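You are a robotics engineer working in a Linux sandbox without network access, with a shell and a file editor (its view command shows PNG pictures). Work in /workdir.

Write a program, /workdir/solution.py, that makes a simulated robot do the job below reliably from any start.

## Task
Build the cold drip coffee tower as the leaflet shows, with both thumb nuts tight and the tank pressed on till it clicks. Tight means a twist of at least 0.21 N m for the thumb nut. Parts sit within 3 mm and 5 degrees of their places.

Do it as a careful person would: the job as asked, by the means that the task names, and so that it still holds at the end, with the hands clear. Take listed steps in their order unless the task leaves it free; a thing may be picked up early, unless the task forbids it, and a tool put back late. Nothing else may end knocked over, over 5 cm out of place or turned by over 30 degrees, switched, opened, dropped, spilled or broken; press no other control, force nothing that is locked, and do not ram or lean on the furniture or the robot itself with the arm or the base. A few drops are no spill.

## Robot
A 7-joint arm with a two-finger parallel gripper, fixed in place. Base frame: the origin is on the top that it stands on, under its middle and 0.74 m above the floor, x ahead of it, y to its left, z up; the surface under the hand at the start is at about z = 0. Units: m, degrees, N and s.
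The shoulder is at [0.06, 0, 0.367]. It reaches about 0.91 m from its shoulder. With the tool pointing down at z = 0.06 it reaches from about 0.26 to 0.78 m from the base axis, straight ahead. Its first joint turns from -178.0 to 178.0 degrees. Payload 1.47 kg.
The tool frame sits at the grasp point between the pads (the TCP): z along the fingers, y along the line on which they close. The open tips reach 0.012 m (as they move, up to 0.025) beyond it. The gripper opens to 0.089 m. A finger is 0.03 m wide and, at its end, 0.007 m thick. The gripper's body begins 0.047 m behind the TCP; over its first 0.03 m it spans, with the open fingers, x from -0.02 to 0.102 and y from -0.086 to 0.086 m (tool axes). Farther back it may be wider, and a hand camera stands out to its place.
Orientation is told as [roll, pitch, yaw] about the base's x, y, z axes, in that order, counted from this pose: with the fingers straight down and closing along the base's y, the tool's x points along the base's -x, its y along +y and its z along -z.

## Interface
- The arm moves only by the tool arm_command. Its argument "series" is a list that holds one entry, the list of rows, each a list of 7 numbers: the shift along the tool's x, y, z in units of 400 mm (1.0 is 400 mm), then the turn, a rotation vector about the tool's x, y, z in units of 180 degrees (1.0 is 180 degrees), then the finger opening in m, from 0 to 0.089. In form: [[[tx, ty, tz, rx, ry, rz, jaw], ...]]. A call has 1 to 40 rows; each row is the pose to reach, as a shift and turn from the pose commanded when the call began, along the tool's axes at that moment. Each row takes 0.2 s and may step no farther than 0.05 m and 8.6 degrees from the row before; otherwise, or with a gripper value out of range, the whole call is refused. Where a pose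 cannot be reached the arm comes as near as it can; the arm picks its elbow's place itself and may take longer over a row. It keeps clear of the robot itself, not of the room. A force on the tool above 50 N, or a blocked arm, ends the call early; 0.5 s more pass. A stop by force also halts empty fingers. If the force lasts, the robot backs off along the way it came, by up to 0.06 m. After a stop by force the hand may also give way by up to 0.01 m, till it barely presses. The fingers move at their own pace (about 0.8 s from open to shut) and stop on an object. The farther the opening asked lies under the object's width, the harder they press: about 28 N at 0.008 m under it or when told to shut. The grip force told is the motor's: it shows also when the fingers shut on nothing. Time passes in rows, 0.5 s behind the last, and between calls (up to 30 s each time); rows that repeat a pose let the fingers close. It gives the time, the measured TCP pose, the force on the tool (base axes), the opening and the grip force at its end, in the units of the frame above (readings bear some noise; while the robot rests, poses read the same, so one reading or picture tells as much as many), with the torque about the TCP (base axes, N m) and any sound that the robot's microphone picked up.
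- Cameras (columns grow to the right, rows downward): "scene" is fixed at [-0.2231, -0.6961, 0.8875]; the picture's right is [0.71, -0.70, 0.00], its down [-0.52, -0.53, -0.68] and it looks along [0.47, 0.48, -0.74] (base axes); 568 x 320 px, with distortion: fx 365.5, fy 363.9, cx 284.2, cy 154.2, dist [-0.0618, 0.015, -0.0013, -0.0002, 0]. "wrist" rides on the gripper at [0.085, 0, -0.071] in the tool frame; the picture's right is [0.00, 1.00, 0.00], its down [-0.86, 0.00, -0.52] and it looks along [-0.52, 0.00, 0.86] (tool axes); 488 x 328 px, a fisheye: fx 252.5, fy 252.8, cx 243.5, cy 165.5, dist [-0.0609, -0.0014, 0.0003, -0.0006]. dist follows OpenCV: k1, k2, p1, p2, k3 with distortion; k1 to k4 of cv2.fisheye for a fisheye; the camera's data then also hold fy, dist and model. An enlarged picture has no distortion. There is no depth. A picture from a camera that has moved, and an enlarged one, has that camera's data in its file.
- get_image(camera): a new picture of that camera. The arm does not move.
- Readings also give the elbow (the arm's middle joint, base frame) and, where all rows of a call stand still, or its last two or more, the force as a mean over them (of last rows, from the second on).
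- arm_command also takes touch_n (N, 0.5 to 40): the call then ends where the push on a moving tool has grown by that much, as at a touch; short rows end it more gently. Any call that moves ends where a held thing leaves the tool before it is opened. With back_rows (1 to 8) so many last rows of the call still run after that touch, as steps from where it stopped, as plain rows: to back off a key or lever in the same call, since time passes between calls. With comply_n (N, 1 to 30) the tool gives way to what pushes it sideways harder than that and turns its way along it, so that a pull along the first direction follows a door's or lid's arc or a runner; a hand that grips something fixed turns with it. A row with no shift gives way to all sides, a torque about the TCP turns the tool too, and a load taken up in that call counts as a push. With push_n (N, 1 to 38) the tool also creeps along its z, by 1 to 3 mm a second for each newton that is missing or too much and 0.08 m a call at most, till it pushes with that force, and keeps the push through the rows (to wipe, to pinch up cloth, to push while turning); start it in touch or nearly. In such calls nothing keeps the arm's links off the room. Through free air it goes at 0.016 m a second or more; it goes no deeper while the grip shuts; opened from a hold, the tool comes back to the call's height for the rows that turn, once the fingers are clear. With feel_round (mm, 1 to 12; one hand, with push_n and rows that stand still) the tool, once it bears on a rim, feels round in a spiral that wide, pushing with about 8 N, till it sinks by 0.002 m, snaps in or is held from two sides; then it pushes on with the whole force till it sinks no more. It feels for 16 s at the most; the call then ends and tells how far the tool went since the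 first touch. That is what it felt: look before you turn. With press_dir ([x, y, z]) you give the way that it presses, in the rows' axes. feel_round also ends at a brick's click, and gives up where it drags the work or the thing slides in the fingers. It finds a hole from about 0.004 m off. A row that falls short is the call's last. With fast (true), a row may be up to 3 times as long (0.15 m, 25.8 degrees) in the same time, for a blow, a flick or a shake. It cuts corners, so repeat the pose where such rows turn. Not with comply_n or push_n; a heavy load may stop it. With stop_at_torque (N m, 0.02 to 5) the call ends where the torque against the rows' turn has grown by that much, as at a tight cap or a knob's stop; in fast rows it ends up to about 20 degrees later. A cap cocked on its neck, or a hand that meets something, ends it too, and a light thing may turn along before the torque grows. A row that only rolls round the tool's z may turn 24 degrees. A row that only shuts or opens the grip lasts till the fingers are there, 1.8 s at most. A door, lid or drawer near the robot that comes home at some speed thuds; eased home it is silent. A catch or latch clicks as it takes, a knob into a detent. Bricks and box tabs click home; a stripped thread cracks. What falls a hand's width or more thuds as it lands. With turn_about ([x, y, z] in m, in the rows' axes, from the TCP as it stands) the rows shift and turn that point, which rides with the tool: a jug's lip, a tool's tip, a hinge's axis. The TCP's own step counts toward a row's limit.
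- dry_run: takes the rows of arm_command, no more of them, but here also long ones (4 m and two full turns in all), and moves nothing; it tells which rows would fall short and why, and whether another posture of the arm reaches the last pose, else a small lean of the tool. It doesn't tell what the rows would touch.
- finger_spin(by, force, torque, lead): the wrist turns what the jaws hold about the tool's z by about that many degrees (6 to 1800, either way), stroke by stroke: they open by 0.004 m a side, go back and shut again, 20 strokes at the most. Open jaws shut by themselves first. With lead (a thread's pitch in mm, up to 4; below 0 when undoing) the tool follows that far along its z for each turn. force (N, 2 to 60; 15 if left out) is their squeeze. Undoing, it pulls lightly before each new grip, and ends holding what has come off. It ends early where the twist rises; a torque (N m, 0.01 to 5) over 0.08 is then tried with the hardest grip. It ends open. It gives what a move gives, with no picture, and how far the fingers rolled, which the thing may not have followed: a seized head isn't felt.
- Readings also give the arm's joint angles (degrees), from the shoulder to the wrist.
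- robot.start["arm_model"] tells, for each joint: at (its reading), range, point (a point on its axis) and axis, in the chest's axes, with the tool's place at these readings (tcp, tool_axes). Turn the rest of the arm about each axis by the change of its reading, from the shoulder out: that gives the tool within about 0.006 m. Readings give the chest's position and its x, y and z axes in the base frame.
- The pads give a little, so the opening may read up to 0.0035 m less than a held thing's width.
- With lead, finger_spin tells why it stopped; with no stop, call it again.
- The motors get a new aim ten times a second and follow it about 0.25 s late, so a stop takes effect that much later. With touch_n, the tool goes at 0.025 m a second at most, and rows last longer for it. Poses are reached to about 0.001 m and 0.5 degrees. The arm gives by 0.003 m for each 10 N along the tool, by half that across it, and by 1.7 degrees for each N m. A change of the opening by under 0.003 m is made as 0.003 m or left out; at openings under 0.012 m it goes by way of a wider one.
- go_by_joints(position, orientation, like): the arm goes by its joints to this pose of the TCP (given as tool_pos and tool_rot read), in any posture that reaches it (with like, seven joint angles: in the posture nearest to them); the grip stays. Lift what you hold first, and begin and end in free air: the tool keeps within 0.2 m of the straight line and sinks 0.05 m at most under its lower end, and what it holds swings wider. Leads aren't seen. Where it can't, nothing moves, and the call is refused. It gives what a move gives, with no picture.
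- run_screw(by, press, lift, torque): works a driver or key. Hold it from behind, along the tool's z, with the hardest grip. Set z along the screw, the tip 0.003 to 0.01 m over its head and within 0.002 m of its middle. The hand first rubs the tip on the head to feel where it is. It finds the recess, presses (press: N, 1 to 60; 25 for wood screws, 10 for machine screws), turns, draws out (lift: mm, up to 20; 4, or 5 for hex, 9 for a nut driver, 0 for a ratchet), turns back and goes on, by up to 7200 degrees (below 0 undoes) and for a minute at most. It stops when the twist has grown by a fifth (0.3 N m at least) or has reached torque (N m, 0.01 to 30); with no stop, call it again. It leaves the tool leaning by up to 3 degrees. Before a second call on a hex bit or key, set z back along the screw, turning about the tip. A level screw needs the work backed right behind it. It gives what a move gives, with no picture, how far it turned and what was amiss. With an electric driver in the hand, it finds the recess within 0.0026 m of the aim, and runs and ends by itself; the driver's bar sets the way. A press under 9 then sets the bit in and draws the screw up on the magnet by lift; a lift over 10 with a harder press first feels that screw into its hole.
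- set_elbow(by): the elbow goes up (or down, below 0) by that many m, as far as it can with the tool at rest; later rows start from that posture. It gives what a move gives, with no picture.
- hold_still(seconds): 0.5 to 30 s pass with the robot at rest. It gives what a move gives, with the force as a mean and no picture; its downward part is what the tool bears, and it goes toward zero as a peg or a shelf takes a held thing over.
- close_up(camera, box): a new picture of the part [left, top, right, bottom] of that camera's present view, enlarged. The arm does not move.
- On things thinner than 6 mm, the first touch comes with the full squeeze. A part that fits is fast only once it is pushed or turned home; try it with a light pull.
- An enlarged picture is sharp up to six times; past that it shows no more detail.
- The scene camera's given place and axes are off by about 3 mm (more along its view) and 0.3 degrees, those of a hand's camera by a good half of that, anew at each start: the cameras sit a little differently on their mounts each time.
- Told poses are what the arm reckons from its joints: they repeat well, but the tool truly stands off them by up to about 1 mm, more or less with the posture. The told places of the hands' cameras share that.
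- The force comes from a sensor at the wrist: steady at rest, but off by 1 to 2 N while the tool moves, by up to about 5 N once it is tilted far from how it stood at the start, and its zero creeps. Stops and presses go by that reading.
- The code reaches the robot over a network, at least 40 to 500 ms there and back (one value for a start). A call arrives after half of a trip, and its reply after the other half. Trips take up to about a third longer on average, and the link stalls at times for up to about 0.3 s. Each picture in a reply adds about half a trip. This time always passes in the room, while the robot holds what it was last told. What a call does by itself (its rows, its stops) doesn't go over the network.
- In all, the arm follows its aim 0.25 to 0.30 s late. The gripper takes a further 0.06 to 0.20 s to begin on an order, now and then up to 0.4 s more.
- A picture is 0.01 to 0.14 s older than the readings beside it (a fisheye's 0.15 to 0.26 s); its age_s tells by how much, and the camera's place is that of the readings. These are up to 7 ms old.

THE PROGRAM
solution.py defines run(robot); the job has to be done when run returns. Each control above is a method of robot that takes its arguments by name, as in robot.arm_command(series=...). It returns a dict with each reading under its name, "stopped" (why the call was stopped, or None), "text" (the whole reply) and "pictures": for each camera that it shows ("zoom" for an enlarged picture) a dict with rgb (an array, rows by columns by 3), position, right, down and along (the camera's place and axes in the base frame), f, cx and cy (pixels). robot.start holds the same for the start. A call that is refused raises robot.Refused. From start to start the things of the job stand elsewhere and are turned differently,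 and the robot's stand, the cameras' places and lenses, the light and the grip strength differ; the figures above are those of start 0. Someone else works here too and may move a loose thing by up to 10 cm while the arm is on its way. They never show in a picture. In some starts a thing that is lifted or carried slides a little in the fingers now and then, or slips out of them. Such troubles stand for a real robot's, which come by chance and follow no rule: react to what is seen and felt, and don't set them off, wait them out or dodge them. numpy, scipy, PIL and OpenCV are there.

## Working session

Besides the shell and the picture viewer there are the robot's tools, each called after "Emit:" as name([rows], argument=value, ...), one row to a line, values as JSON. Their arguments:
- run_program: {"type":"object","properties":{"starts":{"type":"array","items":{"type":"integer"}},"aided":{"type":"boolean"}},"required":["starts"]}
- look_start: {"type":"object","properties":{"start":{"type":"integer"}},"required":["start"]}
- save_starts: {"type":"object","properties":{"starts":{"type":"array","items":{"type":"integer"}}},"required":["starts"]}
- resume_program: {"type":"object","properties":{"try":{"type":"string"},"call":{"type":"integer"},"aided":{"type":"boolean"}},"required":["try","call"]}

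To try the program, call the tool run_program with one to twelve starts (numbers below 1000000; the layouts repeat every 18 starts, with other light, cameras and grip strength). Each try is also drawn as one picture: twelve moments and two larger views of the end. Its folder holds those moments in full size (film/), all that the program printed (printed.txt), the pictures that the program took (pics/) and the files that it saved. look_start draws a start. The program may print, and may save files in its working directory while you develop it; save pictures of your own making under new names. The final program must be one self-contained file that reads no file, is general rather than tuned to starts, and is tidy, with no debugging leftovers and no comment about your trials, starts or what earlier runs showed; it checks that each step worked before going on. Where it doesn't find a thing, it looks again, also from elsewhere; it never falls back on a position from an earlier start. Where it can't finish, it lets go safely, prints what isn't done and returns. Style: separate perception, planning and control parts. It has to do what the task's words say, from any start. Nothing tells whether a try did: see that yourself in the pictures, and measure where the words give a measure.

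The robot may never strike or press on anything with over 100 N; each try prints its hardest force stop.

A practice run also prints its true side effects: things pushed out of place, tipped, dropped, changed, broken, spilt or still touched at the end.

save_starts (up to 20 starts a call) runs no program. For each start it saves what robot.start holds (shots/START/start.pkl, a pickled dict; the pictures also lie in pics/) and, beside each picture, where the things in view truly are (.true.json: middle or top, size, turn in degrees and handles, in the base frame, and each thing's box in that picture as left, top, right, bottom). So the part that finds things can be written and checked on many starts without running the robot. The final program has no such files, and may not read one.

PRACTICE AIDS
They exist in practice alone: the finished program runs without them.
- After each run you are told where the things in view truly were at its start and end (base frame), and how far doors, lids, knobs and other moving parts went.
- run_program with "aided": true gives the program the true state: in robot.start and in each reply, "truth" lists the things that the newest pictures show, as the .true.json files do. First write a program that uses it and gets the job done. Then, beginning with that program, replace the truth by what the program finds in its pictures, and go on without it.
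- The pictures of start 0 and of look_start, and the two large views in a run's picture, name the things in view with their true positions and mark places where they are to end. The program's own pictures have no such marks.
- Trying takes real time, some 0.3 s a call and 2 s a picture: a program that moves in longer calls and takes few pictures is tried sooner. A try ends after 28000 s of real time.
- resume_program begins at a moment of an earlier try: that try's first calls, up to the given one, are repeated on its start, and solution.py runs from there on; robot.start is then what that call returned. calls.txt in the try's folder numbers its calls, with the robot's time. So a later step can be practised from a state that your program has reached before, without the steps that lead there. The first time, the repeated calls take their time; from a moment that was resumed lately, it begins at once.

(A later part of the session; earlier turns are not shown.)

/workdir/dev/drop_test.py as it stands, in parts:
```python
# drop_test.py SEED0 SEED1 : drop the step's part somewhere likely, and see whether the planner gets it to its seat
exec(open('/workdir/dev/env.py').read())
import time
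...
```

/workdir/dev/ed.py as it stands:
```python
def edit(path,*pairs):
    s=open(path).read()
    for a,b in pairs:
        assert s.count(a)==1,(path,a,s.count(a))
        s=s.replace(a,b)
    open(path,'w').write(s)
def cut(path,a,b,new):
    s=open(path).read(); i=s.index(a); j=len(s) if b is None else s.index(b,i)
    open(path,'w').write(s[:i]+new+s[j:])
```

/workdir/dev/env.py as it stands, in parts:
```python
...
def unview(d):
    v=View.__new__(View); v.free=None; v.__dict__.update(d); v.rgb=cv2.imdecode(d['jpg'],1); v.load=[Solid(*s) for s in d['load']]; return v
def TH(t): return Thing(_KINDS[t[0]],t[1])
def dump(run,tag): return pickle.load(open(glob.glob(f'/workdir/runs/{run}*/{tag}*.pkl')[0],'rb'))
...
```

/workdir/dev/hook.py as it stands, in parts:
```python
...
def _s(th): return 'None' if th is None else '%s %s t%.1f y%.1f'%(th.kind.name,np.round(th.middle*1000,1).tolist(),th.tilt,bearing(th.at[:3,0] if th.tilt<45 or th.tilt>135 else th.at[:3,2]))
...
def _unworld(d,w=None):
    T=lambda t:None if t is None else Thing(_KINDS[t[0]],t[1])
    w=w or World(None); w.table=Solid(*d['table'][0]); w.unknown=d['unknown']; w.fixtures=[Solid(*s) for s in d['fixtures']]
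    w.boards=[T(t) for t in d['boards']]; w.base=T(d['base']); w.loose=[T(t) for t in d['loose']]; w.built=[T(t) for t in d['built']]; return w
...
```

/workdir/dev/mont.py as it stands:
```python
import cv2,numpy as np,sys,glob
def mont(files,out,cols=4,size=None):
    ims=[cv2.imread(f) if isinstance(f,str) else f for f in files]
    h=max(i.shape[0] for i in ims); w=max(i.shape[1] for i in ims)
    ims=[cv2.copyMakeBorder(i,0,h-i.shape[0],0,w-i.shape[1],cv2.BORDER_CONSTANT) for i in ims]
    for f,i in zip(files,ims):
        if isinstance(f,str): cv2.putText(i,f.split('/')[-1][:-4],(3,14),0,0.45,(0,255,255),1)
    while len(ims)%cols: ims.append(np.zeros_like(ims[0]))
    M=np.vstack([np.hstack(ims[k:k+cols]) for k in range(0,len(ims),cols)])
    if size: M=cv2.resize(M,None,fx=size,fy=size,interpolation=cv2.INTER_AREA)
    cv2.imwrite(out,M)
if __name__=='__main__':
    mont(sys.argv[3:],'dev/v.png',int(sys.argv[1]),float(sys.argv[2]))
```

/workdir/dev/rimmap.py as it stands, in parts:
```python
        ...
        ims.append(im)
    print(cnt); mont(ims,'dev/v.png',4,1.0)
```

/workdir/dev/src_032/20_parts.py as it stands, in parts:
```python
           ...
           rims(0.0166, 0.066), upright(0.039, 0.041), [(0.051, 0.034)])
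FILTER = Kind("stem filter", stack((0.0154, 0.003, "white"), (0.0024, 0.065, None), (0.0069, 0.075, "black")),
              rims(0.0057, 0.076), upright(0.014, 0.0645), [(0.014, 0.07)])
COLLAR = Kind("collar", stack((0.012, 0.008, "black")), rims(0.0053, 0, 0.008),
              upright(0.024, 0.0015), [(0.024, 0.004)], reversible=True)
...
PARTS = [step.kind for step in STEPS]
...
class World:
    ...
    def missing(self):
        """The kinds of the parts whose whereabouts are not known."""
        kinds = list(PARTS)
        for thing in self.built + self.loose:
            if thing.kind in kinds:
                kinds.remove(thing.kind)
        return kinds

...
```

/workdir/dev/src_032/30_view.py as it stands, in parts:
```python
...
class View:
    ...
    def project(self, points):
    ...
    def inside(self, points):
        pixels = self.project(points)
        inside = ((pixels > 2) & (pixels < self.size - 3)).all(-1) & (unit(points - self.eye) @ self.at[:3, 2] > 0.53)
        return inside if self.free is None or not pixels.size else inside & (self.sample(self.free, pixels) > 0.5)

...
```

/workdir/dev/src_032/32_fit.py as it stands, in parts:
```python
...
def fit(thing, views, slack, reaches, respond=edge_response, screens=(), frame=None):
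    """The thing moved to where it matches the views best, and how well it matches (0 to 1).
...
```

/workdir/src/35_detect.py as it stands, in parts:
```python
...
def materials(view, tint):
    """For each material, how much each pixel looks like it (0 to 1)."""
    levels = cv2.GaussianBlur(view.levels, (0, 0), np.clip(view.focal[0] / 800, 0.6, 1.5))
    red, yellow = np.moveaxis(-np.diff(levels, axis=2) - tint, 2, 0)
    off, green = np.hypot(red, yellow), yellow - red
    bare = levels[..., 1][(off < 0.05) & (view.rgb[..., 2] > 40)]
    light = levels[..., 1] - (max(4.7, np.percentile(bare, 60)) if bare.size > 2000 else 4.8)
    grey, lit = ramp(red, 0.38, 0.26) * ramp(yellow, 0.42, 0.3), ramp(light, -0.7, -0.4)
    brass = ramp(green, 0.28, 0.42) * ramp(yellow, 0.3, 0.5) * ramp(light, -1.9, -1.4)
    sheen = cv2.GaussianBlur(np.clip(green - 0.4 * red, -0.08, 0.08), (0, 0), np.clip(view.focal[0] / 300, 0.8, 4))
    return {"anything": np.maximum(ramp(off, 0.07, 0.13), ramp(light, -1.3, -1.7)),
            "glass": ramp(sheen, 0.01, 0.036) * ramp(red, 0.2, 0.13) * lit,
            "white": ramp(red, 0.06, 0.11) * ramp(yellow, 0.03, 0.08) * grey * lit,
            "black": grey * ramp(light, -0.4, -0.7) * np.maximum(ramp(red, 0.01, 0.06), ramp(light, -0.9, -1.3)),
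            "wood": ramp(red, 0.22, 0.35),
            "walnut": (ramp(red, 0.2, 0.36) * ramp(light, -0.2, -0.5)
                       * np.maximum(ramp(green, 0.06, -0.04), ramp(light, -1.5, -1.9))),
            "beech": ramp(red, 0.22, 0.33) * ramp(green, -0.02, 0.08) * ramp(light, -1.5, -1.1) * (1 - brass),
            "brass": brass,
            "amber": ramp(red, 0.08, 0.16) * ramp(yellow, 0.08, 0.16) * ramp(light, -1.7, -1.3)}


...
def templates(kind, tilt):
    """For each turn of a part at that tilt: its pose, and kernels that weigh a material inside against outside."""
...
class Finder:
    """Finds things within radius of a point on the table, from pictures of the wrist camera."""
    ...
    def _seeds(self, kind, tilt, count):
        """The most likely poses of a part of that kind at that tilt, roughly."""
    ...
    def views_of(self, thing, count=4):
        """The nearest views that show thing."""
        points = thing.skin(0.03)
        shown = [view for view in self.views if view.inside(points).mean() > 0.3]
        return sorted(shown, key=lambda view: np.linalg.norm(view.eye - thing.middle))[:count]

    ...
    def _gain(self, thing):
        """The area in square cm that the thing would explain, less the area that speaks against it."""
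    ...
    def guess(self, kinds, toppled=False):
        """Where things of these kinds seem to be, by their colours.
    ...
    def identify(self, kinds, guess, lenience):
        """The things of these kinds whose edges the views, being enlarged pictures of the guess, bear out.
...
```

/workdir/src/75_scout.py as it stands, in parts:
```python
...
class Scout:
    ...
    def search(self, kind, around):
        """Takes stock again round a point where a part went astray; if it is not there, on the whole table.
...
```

```bash
cd /workdir; sed -n 11,24p runs/033_start174/log.txt | sed -e "s/{'position.*}/joints/" | cut -c1-200; grep -n "identify" runs/033_start174/log.txt | awk -F: '$1<530' | grep "\[2[234][0-9]" | cut -c1-150
```

```text
# guess 0.3s 1 False  d001
# guess 0.3s 1 False  d002
# guess 0.9s 1 True stem filter [231.4, -287.7, 11.4] t97.0 y61.6 d003
10 [14] go_by_joints joints 671.8 [0.2501, -0.3193, 0.3198] [-0.1, 14.8, 120.6] [0.3, -0.5, -0.3] [0.07, 0.04, 0.0] 0.0888 0.0 [-59.9, -29.6, 0.6, 150.4, 0.6, 44.4, -0.3] 
11 [14] go_by_joints joints 673.0 [0.2506, -0.3189, 0.2696] [-0.1, 14.8, 120.8] [0.1, -0.3, 0.0] [0.05, 0.01, 0.01] 0.0888 0.1 [-59.5, -24.6, 0.3, 155.6, 0.4, 34.2, -0.2] 
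12 [15] hold_still {'seconds': 0.5} 674.4 [0.2506, -0.3189, 0.2696] [-0.1, 14.9, 120.7] [0.1, -0.4, 0.0] [0.05, 0.0, 0.01] 0.0888 0.0 [-59.5, -24.6, 0.3, 155.7, 0.4, 34.1, -0.2] mean force: [0.05, -0.
13 [15] close_up {'camera': 'wrist', 'box': [196.593, 119.773, 292.47, 200.582]} 
# d004 identify 1.6s [231.0, -288.0, 11.0] 
# guess 0.3s 3 False something [361.9, -99.9, 27.0] t0.0 y0.0; something [270.6, -273.1, 27.0] t0.0 y0.0; something [441.9, -16.5, 15.0] t0.0 y0.0 
14 [20] go_by_joints joints 679.1 [0.2668, -0.3045, 0.2695] [0.0, 15.0, 82.7] [-0.1, -0.1, 0.0] [0.02, -0.02, 0.0] 0.0888 0.0 [-51.1, -22.4, -0.1, 152.4, -16.7, 40.8, 58.0] 
15 [20] hold_still {'seconds': 0.5} 680.4 [0.2667, -0.3046, 0.2696] [0.0, 15.0, 82.8] [-0.2, -0.1, 0.1] [0.02, -0.04, 0.01] 0.0888 0.0 [-51.1, -22.4, -0.1, 152.4, -16.7, 40.8, 57.8] mean force: [-0.11
16 [21] close_up {'camera': 'wrist', 'box': [201.601, 123.284, 281.601, 203.284]} 
# d005 identify 1.2s [271.0, -273.0, 27.0] 
17 [25] go_by_joints joints 684.7 [0.3614, -0.2193, 0.3307] [-0.2, 15.0, 143.9] [-0.1, -0.6, -0.1] [0.09, -0.02, 0.02] 0.0888 0.0 [-34.5, -30.2, -1.5, 149.0, -0.9, 46.1, 0.7] 
18:# d004 identify 1.6s [231.0, -288.0, 11.0] 
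154:# d025 identify 0.9s [245.0, -327.0, 11.0] 
280:# d045 identify 0.9s [244.0, -328.0, 11.0] 
406:# d065 identify 0.9s [245.0, -327.0, 11.0] 
```

```bash
cd /workdir; export OMP_NUM_THREADS=1 OPENBLAS_NUM_THREADS=1; cat > /tmp/a.py <<'E'
exec(open('/workdir/dev/env.py').read())
ims=[]
for tag in ('d148','d154'):
    d=dump('033_start174',tag); vs=[unview(v) for v in d['views']]; p=np.array([.12,-.301,.011])
    vs=sorted([v for v in vs if v.inside(p[None]).all()],key=lambda v:np.linalg.norm(v.eye-p))[:2]
    for v in vs:
        u=v.project(p[None])[0].astype(int); sl=np.s_[max(0,u[1]-40):u[1]+40,max(0,u[0]-40):u[0]+40]
        row=[v.rgb[sl][...,::-1]]+[np.repeat((255*v.materials[m][sl]).astype('u1')[...,None],3,2) for m in('white','black','anything','glass')]
        ims.append(np.hstack([cv2.resize(x,(220,220),interpolation=cv2.INTER_NEAREST) for x in row]))
cv2.imwrite('dev/v.png',np.vstack(ims))
E
python3 /tmp/a.py
```

```text
(no output)
```

View /workdir/dev/v.png

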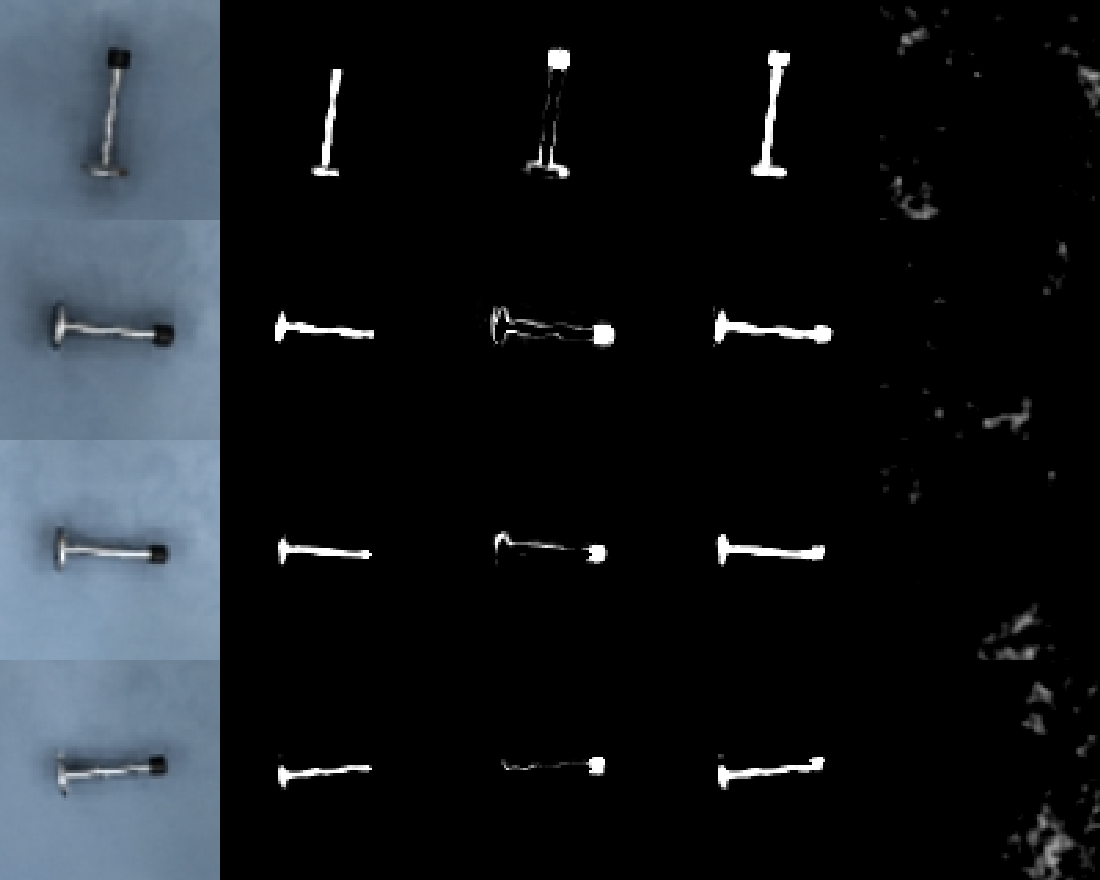

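```bash
cd /workdir; export OMP_NUM_THREADS=1 OPENBLAS_NUM_THREADS=1; python3 - <<'E'
import glob,re
for f in sorted(glob.glob('runs/02[1367]_*/log.txt')+glob.glob('runs/032_*/log.txt')):
    vague=False; step='explore'
    for l in open(f):
        if l.startswith('# === STEP'): step=l.split()[3]
        if l.startswith('# guess'): vague='something' in l
        elif vague and re.match(r'# d\d+ identify',l) and ' ev' in l: print(f[5:17],step,l[2:130].strip())
E
python3 - <<'E'
import sys; sys.path.insert(0,'dev')
from ed import edit
edit('src/20_parts.py',('(0.0024, 0.065, None)','(0.0024, 0.065, "white")'))
E
cat > /tmp/a.py <<'E'
exec(open('/workdir/dev/env.py').read())
import re
log=open('runs/033_start174/log.txt').read()
for m in list(re.finditer(r'# guess \S+ 1 True (.*) (d\d+)\n',log))[:26]:
    d=dump('033_start174',m[2]+'_'); w=_unworld(d['world']); vs=[unview(v) for v in d['views']]
    f=Finder(w,vs,w.table.at[:3,3],1.0); print(m[2],len(vs),m[1][:45],'->',[_s(x) for x in f.guess([FILTER],True)],flush=True)
E
timeout 200 python3 /tmp/a.py
```

```text
023_start108 explore d024 identify 1.7s [358.0, 226.0, 15.0] collar [390.8, 208.2, 14.0] t0.0 y-0.0 ev0.00
023_start122 3 d128 identify 2.2s [372.0, -106.0, 5.0] short sleeve [355.9, -79.3, 10.4] t90.0 y127.7 ev0.00
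023_start122 3 d149 identify 2.3s [372.0, -106.0, 5.0] short sleeve [354.4, -79.5, 10.4] t90.0 y127.7 ev0.00
023_start122 3 d173 identify 1.8s [291.0, -168.0, 5.0] short sleeve [305.6, -149.5, 10.5] t90.0 y37.3 ev0.00
023_start122 3 d194 identify 4.6s [300.0, -161.0, 5.0] long sleeve [305.0, -150.0, 10.4] t90.0 y37.5 ev0.00
023_start122 3 d243 identify 4.7s [302.0, -161.0, 5.0] long sleeve [304.7, -150.1, 10.5] t90.0 y37.5 ev0.00
023_start122 3 d269 identify 2.0s [372.0, -105.0, 5.0] short sleeve [355.6, -78.8, 10.4] t90.0 y127.7 ev0.00
023_start122 3 d282 identify 2.4s [299.0, -159.0, 5.0] long sleeve [312.7, -148.4, 10.4] t90.0 y37.7 ev0.00
023_start122 3 d291 identify 4.7s [301.0, -161.0, 5.0] long sleeve [304.6, -150.6, 10.4] t90.0 y37.4 ev0.00
023_start122 3 d313 identify 2.3s [372.0, -106.0, 5.0] long sleeve [337.1, -129.0, 10.4] t90.0 y37.6 ev0.00
027_start144 explore d023 identify 1.7s [359.0, 227.0, 15.0] collar [390.6, 209.5, 13.6] t0.0 y0.0 ev0.00
027_start144 9 d212 identify 0.9s [359.0, 229.0, 15.0] collar [391.9, 210.2, 13.6] t0.0 y-0.0 ev0.00
032_start162 explore d024 identify 1.4s [359.0, 228.0, 15.0] collar [390.8, 208.9, 13.8] t0.0 y0.0 ev0.00
032_start174 5 d131 identify 1.5s [356.0, -277.0, 27.0] short sleeve [328.3, -276.9, 15.6] t98.3 y-3.4 ev0.00
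032_start174 5 d178 identify 1.4s [356.0, -277.0, 27.0] short sleeve [332.4, -272.9, 32.4] t90.0 y-1.4 ev0.00
032_start174 5 d232 identify 1.6s [356.0, -277.0, 27.0] short sleeve [331.4, -274.6, 26.6] t114.1 y-7.4 ev0.00
032_start174 5 d278 identify 1.7s [356.0, -277.0, 27.0] short sleeve [328.2, -275.9, 15.6] t98.2 y-3.3 ev0.00
032_start174 5 d312 identify 1.4s [356.0, -275.0, 27.0] short sleeve [332.6, -273.1, 32.4] t90.0 y-1.4 ev0.00
032_start174 5 d332 identify 1.5s [356.0, -277.0, 27.0] short sleeve [328.3, -276.9, 15.8] t98.2 y-3.4 ev0.00
032_start174 5 d371 identify 1.4s [273.0, -97.0, 27.0] short sleeve [294.1, -96.4, 32.4] t90.0 y-1.5 ev0.00
032_start174 5 d378 identify 1.4s [356.0, -277.0, 27.0] short sleeve [329.6, -275.6, 21.0] t102.7 y-4.4 ev0.00
032_start174 5 d432 identify 1.6s [356.0, -277.0, 27.0] short sleeve [328.5, -275.8, 15.6] t98.5 y-3.4 ev0.00
032_start174 5 d478 identify 1.4s [356.0, -277.0, 27.0] short sleeve [329.7, -275.7, 21.1] t102.3 y-4.3 ev0.00
032_start174 5 d518 identify 0.9s [362.0, -99.0, 27.0] short sleeve [357.1, -125.2, 32.4] t90.0 y88.6 ev0.00
032_start174 5 d532 identify 1.4s [356.0, -277.0, 27.0] short sleeve [329.9, -274.2, 27.0] t114.7 y-7.6 ev0.00
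032_start174 5 d571 identify 0.7s [362.0, -99.0, 27.0] short sleeve [357.1, -124.6, 32.4] t90.0 y88.6 ev0.00
032_start174 5 d578 identify 1.3s [356.0, -277.0, 27.0] short sleeve [328.4, -276.8, 15.5] t98.2 y-3.3 ev0.00
d003 3 stem filter [231.4, -287.7, 11.4] t97.0 y61.6 -> ['stem filter [228.4, -285.8, 11.3] t97.0 y57.3']
d010 10 stem filter [-64.8, 403.5, 11.4] t97.0 y13.7 -> ['stem filter [230.0, -283.7, 11.4] t97.0 y57.2']
d017 10 stem filter [-62.8, 277.0, 11.3] t97.0 y-21.3 -> []
d024 3 stem filter [244.7, -327.3, 11.3] t97.0 y-38. -> ['stem filter [228.8, -285.4, 11.3] t97.0 y58.4']
d031 10  -> []
d037 10 stem filter [-65.8, 403.7, 11.4] t97.0 y15.4 -> ['stem filter [-65.6, 414.7, 11.4] t97.0 y15.1']
d044 3 stem filter [244.5, -328.0, 11.3] t97.0 y-37. -> ['stem filter [228.8, -285.6, 11.4] t97.0 y58.0']
d051 10  -> ['stem filter [229.0, -284.5, 11.4] t97.0 y56.8']
d057 10 stem filter [-66.5, 402.0, 11.4] t97.0 y18.2 -> ['stem filter [229.8, -283.9, 11.4] t97.0 y57.5']
d064 3 stem filter [244.8, -327.1, 11.3] t97.0 y-37. -> ['stem filter [228.6, -285.8, 11.3] t97.0 y57.7']
d071 10  -> []
d077 10 stem filter [-58.4, 291.5, 11.3] t97.0 y-2.4 -> []
d084 3 stem filter [230.8, -287.1, 11.4] t97.0 y60.9 -> ['stem filter [228.6, -285.7, 11.3] t97.0 y57.5']
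d090 3 stem filter [183.7, -276.1, 11.3] t97.0 y93.6 -> ['stem filter [614.5, 84.7, 38.0] t0.0 y-0.0']
d097 10 stem filter [-65.9, 403.8, 11.4] t97.0 y16.2 -> []
d104 10  -> []
d110 3 stem filter [180.9, -276.9, 11.3] t97.0 y87.8 -> ['stem filter [183.0, -277.0, 11.3] t97.0 y91.7']
d117 10 stem filter [-65.1, 400.7, 11.4] t97.0 y13.4 -> []
d124 10 stem filter [-63.5, 281.0, 11.4] t97.0 y-18.2 -> []
d131 3 stem filter [180.7, -277.1, 11.3] t97.0 y87.0 -> ['stem filter [182.8, -277.1, 11.3] t97.0 y91.6']
d148 3  -> ['stem filter [243.0, 63.2, 58.0] t0.0 y-0.0']
d154 10 stem filter [-58.4, 291.1, 11.3] t97.0 y-2.2 -> []
d161 10 stem filter [-66.2, 403.7, 11.4] t97.0 y15.5 -> ['stem filter [-67.0, 414.3, 11.4] t97.0 y17.3']
d168 3  -> []
d174 10  -> []
d180 10 stem filter [-66.1, 401.1, 11.4] t97.0 y18.1 -> []
```

```bash
cd /workdir; export OMP_NUM_THREADS=1 OPENBLAS_NUM_THREADS=1; cat > /tmp/b.py <<'E'
exec(open('/workdir/dev/env.py').read())
import re
from multiprocessing import Pool
def one(run):
    log=open(f'runs/{run}/log.txt').read(); out=[]
    m=re.search(r'# guess \S+ 16 False (.*) (d\d+)\n',log)
    d=dump(run,m[2]+'_'); w=_unworld(d['world']); vs=[unview(v) for v in d['views']]
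    f=Finder(w,vs,w.table.at[:3,3],1.0); g=f.guess(w.missing())
    out.append('%s old %s new %s n %d/%d'%(run,[_s(TH(t))[12:] for t in d['found'] if t[0]=='stem filter'],[_s(x)[12:] for x in g if x.kind is FILTER],len(d['found']),len(g)))
    for m in list(re.finditer(r'# (d\d+) identify .*stem filter.*\n',log))[:1]:
        d=dump(run,m[1]+'_'); w=_unworld(d['args'][0]); f=Finder(w,[unview(v) for v in d['views']],*d['args'][1:])
        r=f.identify(list(dict.fromkeys(PARTS[len(w.built):])),TH(d['guess']),0); out.append('   id %s %s'%([_s(TH(t))[12:] for t in d['found']],[_s(x) for x in r]))
    print('\n'.join(out),flush=True)
with Pool(2) as p: p.map(one,[os.path.basename(r) for r in sorted(glob.glob('runs/032_*'))],1)
E
timeout 400 python3 /tmp/b.py
```

```text
032_start163 old ['[216.3, -513.0, 38.0] t0.0 y0.0'] new ['[216.2, -513.2, 38.0] t0.0 y0.0'] n 16/16
   id ['[215.9, -512.6, 38.0] t0.0 y-0.0'] ['stem filter [215.9, -512.6, 38.0] t0.0 y-0.0']
032_start162 old ['[262.6, -516.3, 38.1] t0.0 y-0.0'] new ['[262.6, -516.3, 38.1] t0.0 y-0.0'] n 16/16
   id ['[262.8, -517.7, 38.8] t0.0 y-0.0'] ['stem filter [262.8, -517.7, 38.8] t0.0 y-0.0']
032_start165 old ['[81.2, -297.4, 38.0] t0.0 y-0.0'] new ['[81.2, -297.4, 38.0] t0.0 y-0.0'] n 16/16
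   id ['[80.9, -297.0, 37.9] t0.0 y-0.0'] ['stem filter [80.9, -297.0, 37.9] t0.0 y-0.0']
032_start164 old ['[-103.0, -352.6, 37.9] t0.0 y0.0'] new ['[-103.0, -352.6, 37.9] t0.0 y0.0'] n 16/16
   id ['[-103.6, -351.7, 37.1] t0.0 y-0.0'] ['stem filter [-103.6, -351.7, 37.1] t0.0 y-0.0']
032_start168 old ['[394.8, -632.7, 38.0] t0.0 y0.0'] new ['[394.8, -632.7, 38.0] t0.0 y0.0'] n 16/16
   id ['[394.2, -632.4, 37.8] t0.0 y0.0'] ['stem filter [394.2, -632.4, 37.8] t0.0 y0.0']
032_start171 old ['[108.4, -458.3, 38.0] t0.0 y0.0'] new ['[108.4, -458.3, 38.0] t0.0 y0.0'] n 16/16
   id ['[107.4, -458.4, 38.2] t0.0 y-0.0'] ['stem filter [107.4, -458.4, 38.2] t0.0 y-0.0']
032_start172 old ['[258.5, 20.3, 38.0] t0.0 y-0.0'] new ['[258.0, 20.5, 37.9] t0.0 y-0.0'] n 16/16
   id ['[258.0, 18.5, 38.2] t0.0 y0.0'] ['stem filter [258.0, 18.5, 38.2] t0.0 y0.0']
032_start173 old ['[-15.9, -360.0, 38.2] t0.0 y-0.0'] new ['[-16.4, -360.2, 38.2] t0.0 y-0.0'] n 16/16
   id ['[-16.5, -359.9, 37.1] t0.0 y-0.0'] ['stem filter [-16.5, -359.9, 37.1] t0.0 y-0.0']
032_start174 old ['[198.6, -334.0, 38.1] t0.0 y-0.0'] new ['[198.6, -334.0, 38.1] t0.0 y-0.0'] n 16/16
   id ['[198.1, -333.6, 37.6] t0.0 y-0.0'] ['stem filter [198.1, -333.6, 37.6] t0.0 y-0.0']
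032_start176 old ['[-61.3, -362.8, 38.0] t0.0 y0.0'] new ['[-61.3, -362.8, 38.0] t0.0 y0.0'] n 16/16
   id ['[-62.0, -361.8, 37.9] t0.0 y-0.0'] ['stem filter [-62.0, -361.8, 37.9] t0.0 y-0.0']
032_start177 old ['[140.6, -273.6, 37.9] t0.0 y-0.0'] new ['[140.6, -273.6, 37.9] t0.0 y-0.0'] n 16/16
   id ['[138.5, -273.0, 37.5] t0.0 y0.0'] ['stem filter [138.5, -273.0, 37.5] t0.0 y0.0']
032_start179 old ['[31.5, -606.9, 38.0] t0.0 y0.0'] new ['[31.5, -606.9, 38.0] t0.0 y0.0'] n 16/16
   id ['[30.9, -606.1, 37.8] t0.0 y0.0'] ['stem filter [30.9, -606.1, 37.8] t0.0 y0.0']
```

```bash
cd /workdir; export OMP_NUM_THREADS=1 OPENBLAS_NUM_THREADS=1; cat > /tmp/a.py <<'E'
exec(open('/workdir/dev/env.py').read())
print([(k,v.shape,(v>0).sum()) for k,v in templates(FILTER,97)[0][1].items()], FILTER.stances)
for tag,p in (('d090',(.183,-.277,.011)),('d104',(.183,-.277,.011)),('d148',(.12,-.301,.011)),('d154',(.12,-.301,.011)),('d174',(.12,-.301,.011))):
    d=dump('033_start174',tag+'_'); w=_unworld(d['world']); vs=[unview(v) for v in d['views']]; p=np.array(p)
    f=Finder(w,vs,w.table.at[:3,3],1.0); print(tag)
    for seed in f._seeds(FILTER,97,5):
        th,sc=fit(seed,f.views_of(seed),(0.005, 0.005, 0.0003, 0, 0, 8),(0.012, 0.005), colour_response, f.screens)
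        print('   ',_s(seed)[12:],'->',_s(th)[12:],'%.2f gain %.2f'%(sc,f._gain(th)),'<<<' if np.linalg.norm(th.middle-p)<0.03 else '')
E
timeout 200 python3 /tmp/a.py; sed -n 1,135p runs/032_start162/log.txt | grep "^# guess\|identify" | cut -c1-330 | tail -22
```

```text
[(('black', 0.003), (35, 35), np.int64(18)), (('white', 0.003), (35, 35), np.int64(15)), (('black', 0.013), (35, 35), np.int64(13)), (('white', 0.013), (35, 35), np.int64(46)), (('white', 0.025), (35, 35), np.int64(27))] [0, 97]
d090
    [-63.0, -177.0, 11.4] t97.0 y0.0 -> [-61.7, -176.4, 11.4] t97.0 y-1.6 0.10 gain -1.01 
    [-63.0, -288.0, 11.4] t97.0 y0.0 -> [-60.4, -289.0, 11.3] t97.0 y0.2 0.09 gain -0.22 
    [-63.0, -132.0, 11.4] t97.0 y0.0 -> [-62.4, -132.0, 11.4] t97.0 y-0.6 0.09 gain -1.39 
    [-63.0, -393.0, 11.4] t97.0 y0.0 -> [-60.7, -395.0, 11.3] t97.0 y2.0 0.09 gain -0.63 
    [-63.0, -594.0, 11.4] t97.0 y0.0 -> [-59.2, -593.5, 11.3] t97.0 y5.3 0.09 gain -0.76 
d104
    [-63.0, -723.0, 11.4] t97.0 y0.0 -> [-60.9, -723.8, 11.4] t97.0 y2.3 0.11 gain -1.46 
    [-63.0, -765.0, 11.4] t97.0 y0.0 -> [-61.5, -779.6, 11.3] t97.0 y-3.9 0.20 gain 3.18 
    [-63.0, -678.0, 11.4] t97.0 y0.0 -> [-62.2, -675.9, 11.3] t97.0 y6.4 0.10 gain -1.52 
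    [-63.0, 291.0, 11.4] t97.0 y0.0 -> [-60.1, 285.6, 11.3] t97.0 y-10.7 0.11 gain 1.45 
    [-63.0, -549.0, 11.4] t97.0 y0.0 -> [-61.9, -548.0, 11.3] t97.0 y2.8 0.09 gain -0.97 
d148
    [-63.0, -177.0, 11.4] t97.0 y0.0 -> [-61.8, -176.3, 11.4] t97.0 y-1.8 0.10 gain -1.01 
    [-63.0, -291.0, 11.4] t97.0 y0.0 -> [-60.2, -291.3, 11.3] t97.0 y-0.3 0.10 gain -0.19 
    [-63.0, -315.0, 11.4] t97.0 y0.0 -> [-60.2, -315.0, 11.3] t97.0 y-0.7 0.08 gain -0.84 
    [-63.0, -396.0, 11.4] t97.0 y0.0 -> [-60.0, -397.3, 11.3] t97.0 y1.7 0.09 gain -0.66 
    [-63.0, -594.0, 11.4] t97.0 y0.0 -> [-58.8, -594.1, 11.3] t97.0 y5.4 0.09 gain -0.74 
d154
    [-63.0, -702.0, 11.4] t97.0 y0.0 -> [-61.2, -703.6, 11.3] t97.0 y0.9 0.11 gain 0.31 
    [-63.0, 291.0, 11.4] t97.0 y0.0 -> [-58.4, 291.1, 11.3] t97.0 y-2.3 0.15 gain 1.15 
    [117.0, -303.0, 11.4] t97.0 y-160.0 -> [119.0, -302.1, 11.4] t97.0 y-169.2 0.37 gain 0.12 <<<
    [-63.0, -438.0, 11.4] t97.0 y0.0 -> [-60.1, -436.6, 11.3] t97.0 y1.0 0.08 gain -0.29 
    [-63.0, -387.0, 11.4] t97.0 y0.0 -> [-61.1, -383.8, 11.3] t97.0 y-1.6 0.08 gain -0.26 
d174
    [-63.0, -720.0, 11.4] t97.0 y0.0 -> [-60.9, -721.2, 11.4] t97.0 y2.4 0.11 gain -1.45 
    [-63.0, -744.0, 11.4] t97.0 y0.0 -> [-61.0, -744.0, 11.4] t97.0 y2.6 0.11 gain -1.29 
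    [-63.0, -765.0, 11.4] t97.0 y0.0 -> [-61.6, -779.4, 11.4] t97.0 y-4.0 0.20 gain 3.27 
    [-63.0, 291.0, 11.4] t97.0 y0.0 -> [-59.9, 285.3, 11.3] t97.0 y-9.3 0.11 gain 1.40 
    [-63.0, -573.0, 11.4] t97.0 y0.0 -> [-61.8, -575.0, 11.3] t97.0 y3.8 0.10 gain -0.79 
# d004 identify 1.5s [261.0, -360.0, 38.0] carafe [260.2, -359.6, 36.4] t0.0 y-0.0 ev0.00
# d005 identify 2.0s [307.0, -651.0, 33.0] grounds cup [305.6, -650.7, 32.1] t0.0 y-0.0 ev0.00
# d006 identify 1.3s [263.0, -516.0, 38.0] stem filter [262.8, -517.7, 38.8] t0.0 y-0.0 ev0.00
# d007 identify 2.0s [359.0, -493.0, 28.0] tank [357.4, -493.0, 27.3] t90.0 y160.8 ev0.00
# d008 identify 2.3s [346.0, -27.0, 8.0] thumb nut [344.7, -26.3, 9.4] t14.6 y-134.7 ev0.00
# d009 identify 4.2s [264.0, 41.0, 25.0] small-hole shelf [261.4, 40.3, 24.8] t0.0 y84.1 ev0.00
# d010 identify 2.3s [327.0, 72.0, 37.0] short sleeve [325.9, 71.4, 37.4] t0.0 y0.0 ev0.00
# d011 identify 2.5s [173.0, 49.0, 25.0] wide-hole shelf [173.8, 49.2, 24.8] t0.0 y83.9 ev0.00
# d012 identify 1.8s [524.0, 137.0, 7.0] thumb nut [523.5, 135.7, 7.4] t0.0 y0.0 ev0.00
# d013 identify 2.0s [433.0, 148.0, 62.0] long sleeve [433.6, 146.5, 61.8] t0.0 y0.0 ev0.00
# d014 identify 2.1s [433.0, 218.0, 62.0] long sleeve [433.3, 216.4, 61.4] t0.0 y0.0 ev0.00
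# d015 identify 1.1s [129.0, 69.0, 4.0] 
# d016 identify 2.1s [221.0, 235.0, 38.0] short sleeve [226.6, 233.6, 36.8] t0.0 y0.0 ev0.00
# d017 identify 1.4s [312.0, 281.0, 4.0] collar [311.6, 279.9, 4.0] t0.0 y-0.0 ev0.00
# guess 0.4s 1 False collar [131.4, 21.2, 4.0] t0.0 y0.0 d018
# d019 identify 0.8s [131.0, 21.0, 4.0] 
# guess 0.8s 1 True collar [134.5, 45.1, 4.0] t0.0 y0.0 d020
# d021 identify 1.2s [135.0, 45.0, 4.0] 
# guess 0.7s 3 False something [358.9, 227.8, 15.0] t0.0 y-0.0; something [293.5, 122.6, 24.9] t0.0 y0.0; something [447.7, -1.9, 14.9] t0.0 y-0.0 
# d022 identify 1.1s [448.0, -2.0, 15.0] 
# d023 identify 1.5s [294.0, 123.0, 25.0] 
# d024 identify 1.4s [359.0, 228.0, 15.0] collar [390.8, 208.9, 13.8] t0.0 y0.0 ev0.00
```

```bash
cd /workdir; export OMP_NUM_THREADS=1 OPENBLAS_NUM_THREADS=1; sed -n '/def paint/,/^    def /p' src/30_view.py; cat > /tmp/a.py <<'E'
exec(open('/workdir/dev/env.py').read())
d=dump('032_start162','d018_'); w=_unworld(d['world']); vs=[unview(v) for v in d['views']]; p=np.array([.391,.209,.014])
f=Finder(w,vs,w.table.at[:3,3],1.0)
for seed in f._seeds(COLLAR,0,14):
    th,sc=fit(seed,f.views_of(seed),(0.005, 0.005, 0.0003, 0, 0, 8),(0.012, 0.005), colour_response, f.screens)
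    print('   ',_s(seed)[7:],'->',_s(th)[7:],'%.2f gain %.2f'%(sc,f._gain(th)),'<<<' if np.linalg.norm(th.middle-p)<0.03 else '')
ims=[]
for v in sorted([v for v in f.views if v.inside(p[None]).all()],key=lambda v:np.linalg.norm(v.eye-p))[:4]:
    u=v.project(p[None])[0].astype(int); sl=np.s_[max(0,u[1]-40):u[1]+40,max(0,u[0]-40):u[0]+40]
    row=[v.rgb[sl][...,::-1]]+[np.repeat((255*m[sl]).astype('u1')[...,None],3,2) for m in(v.materials['black'],v.materials['walnut'],v.free)]
    ims.append(np.hstack([cv2.resize(x,(200,200),interpolation=cv2.INTER_NEAREST) for x in row]))
cv2.imwrite('dev/v.png',np.vstack(ims))
E
timeout 200 python3 /tmp/a.py
```

```text
    def paint(self, mask, solids, value):
        for solid in solids:
            points = solid.skin(np.clip(max(solid.half[:2]) / 3, 0.004, 0.02))
            points = points[(points - self.eye) @ self.at[:3, 2] > 0.01]
            if len(points) > 2:
                outline = cv2.convexHull(np.rint(8 * np.clip(self.project(points), -3000, 3000)).astype(np.int32))
                cv2.fillConvexPoly(mask, outline, value, shift=3)

    @cached_property
    def hand(self):
    [133.0, -36.0, 4.0] t0.0 y0.0 -> [126.6, -34.2, 4.0] t0.0 y0.0 0.33 gain 1.48 
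    [133.0, 45.0, 4.0] t0.0 y0.0 -> [134.5, 45.1, 4.0] t0.0 y0.0 0.25 gain 2.68 
    [136.0, 21.0, 4.0] t0.0 y0.0 -> [131.4, 21.2, 4.0] t0.0 y0.0 0.32 gain 2.31 
    [391.0, 210.0, 14.0] t0.0 y0.0 -> [392.7, 208.1, 14.0] t0.0 y-0.0 0.43 gain -0.02 <<<
    [91.0, 192.0, 4.0] t0.0 y0.0 -> [88.8, 200.1, 4.0] t0.0 y0.0 0.20 gain 1.27 
    [136.0, -6.0, 4.0] t0.0 y0.0 -> [129.2, 3.9, 4.0] t0.0 y-0.0 0.33 gain 1.41 
    [97.0, 102.0, 4.0] t0.0 y0.0 -> [97.0, 102.0, 4.0] t0.0 y-0.0 0.00 gain 2.02 
    [106.0, -84.0, 4.0] t0.0 y0.0 -> [105.1, -84.1, 4.0] t0.0 y-0.0 0.25 gain 0.93 
    [685.0, 408.0, 4.0] t0.0 y0.0 -> [687.0, 412.3, 4.0] t0.0 y0.0 0.35 gain 1.94 
    [94.0, 126.0, 4.0] t0.0 y0.0 -> [94.0, 126.0, 4.0] t0.0 y0.0 0.00 gain 1.89 
    [-83.0, -108.0, 4.0] t0.0 y0.0 -> [-88.1, -104.6, 4.0] t0.0 y0.0 0.25 gain 0.44 
    [115.0, 147.0, 4.0] t0.0 y0.0 -> [118.0, 147.0, 4.0] t0.0 y0.0 0.14 gain 2.51 
    [682.0, -507.0, 4.0] t0.0 y0.0 -> [695.4, -509.0, 4.0] t0.0 y-0.0 0.20 gain 0.61 
    [553.0, 408.0, 4.0] t0.0 y0.0 -> [552.7, 406.2, 4.0] t0.0 y-0.0 0.18 gain -0.32 
```

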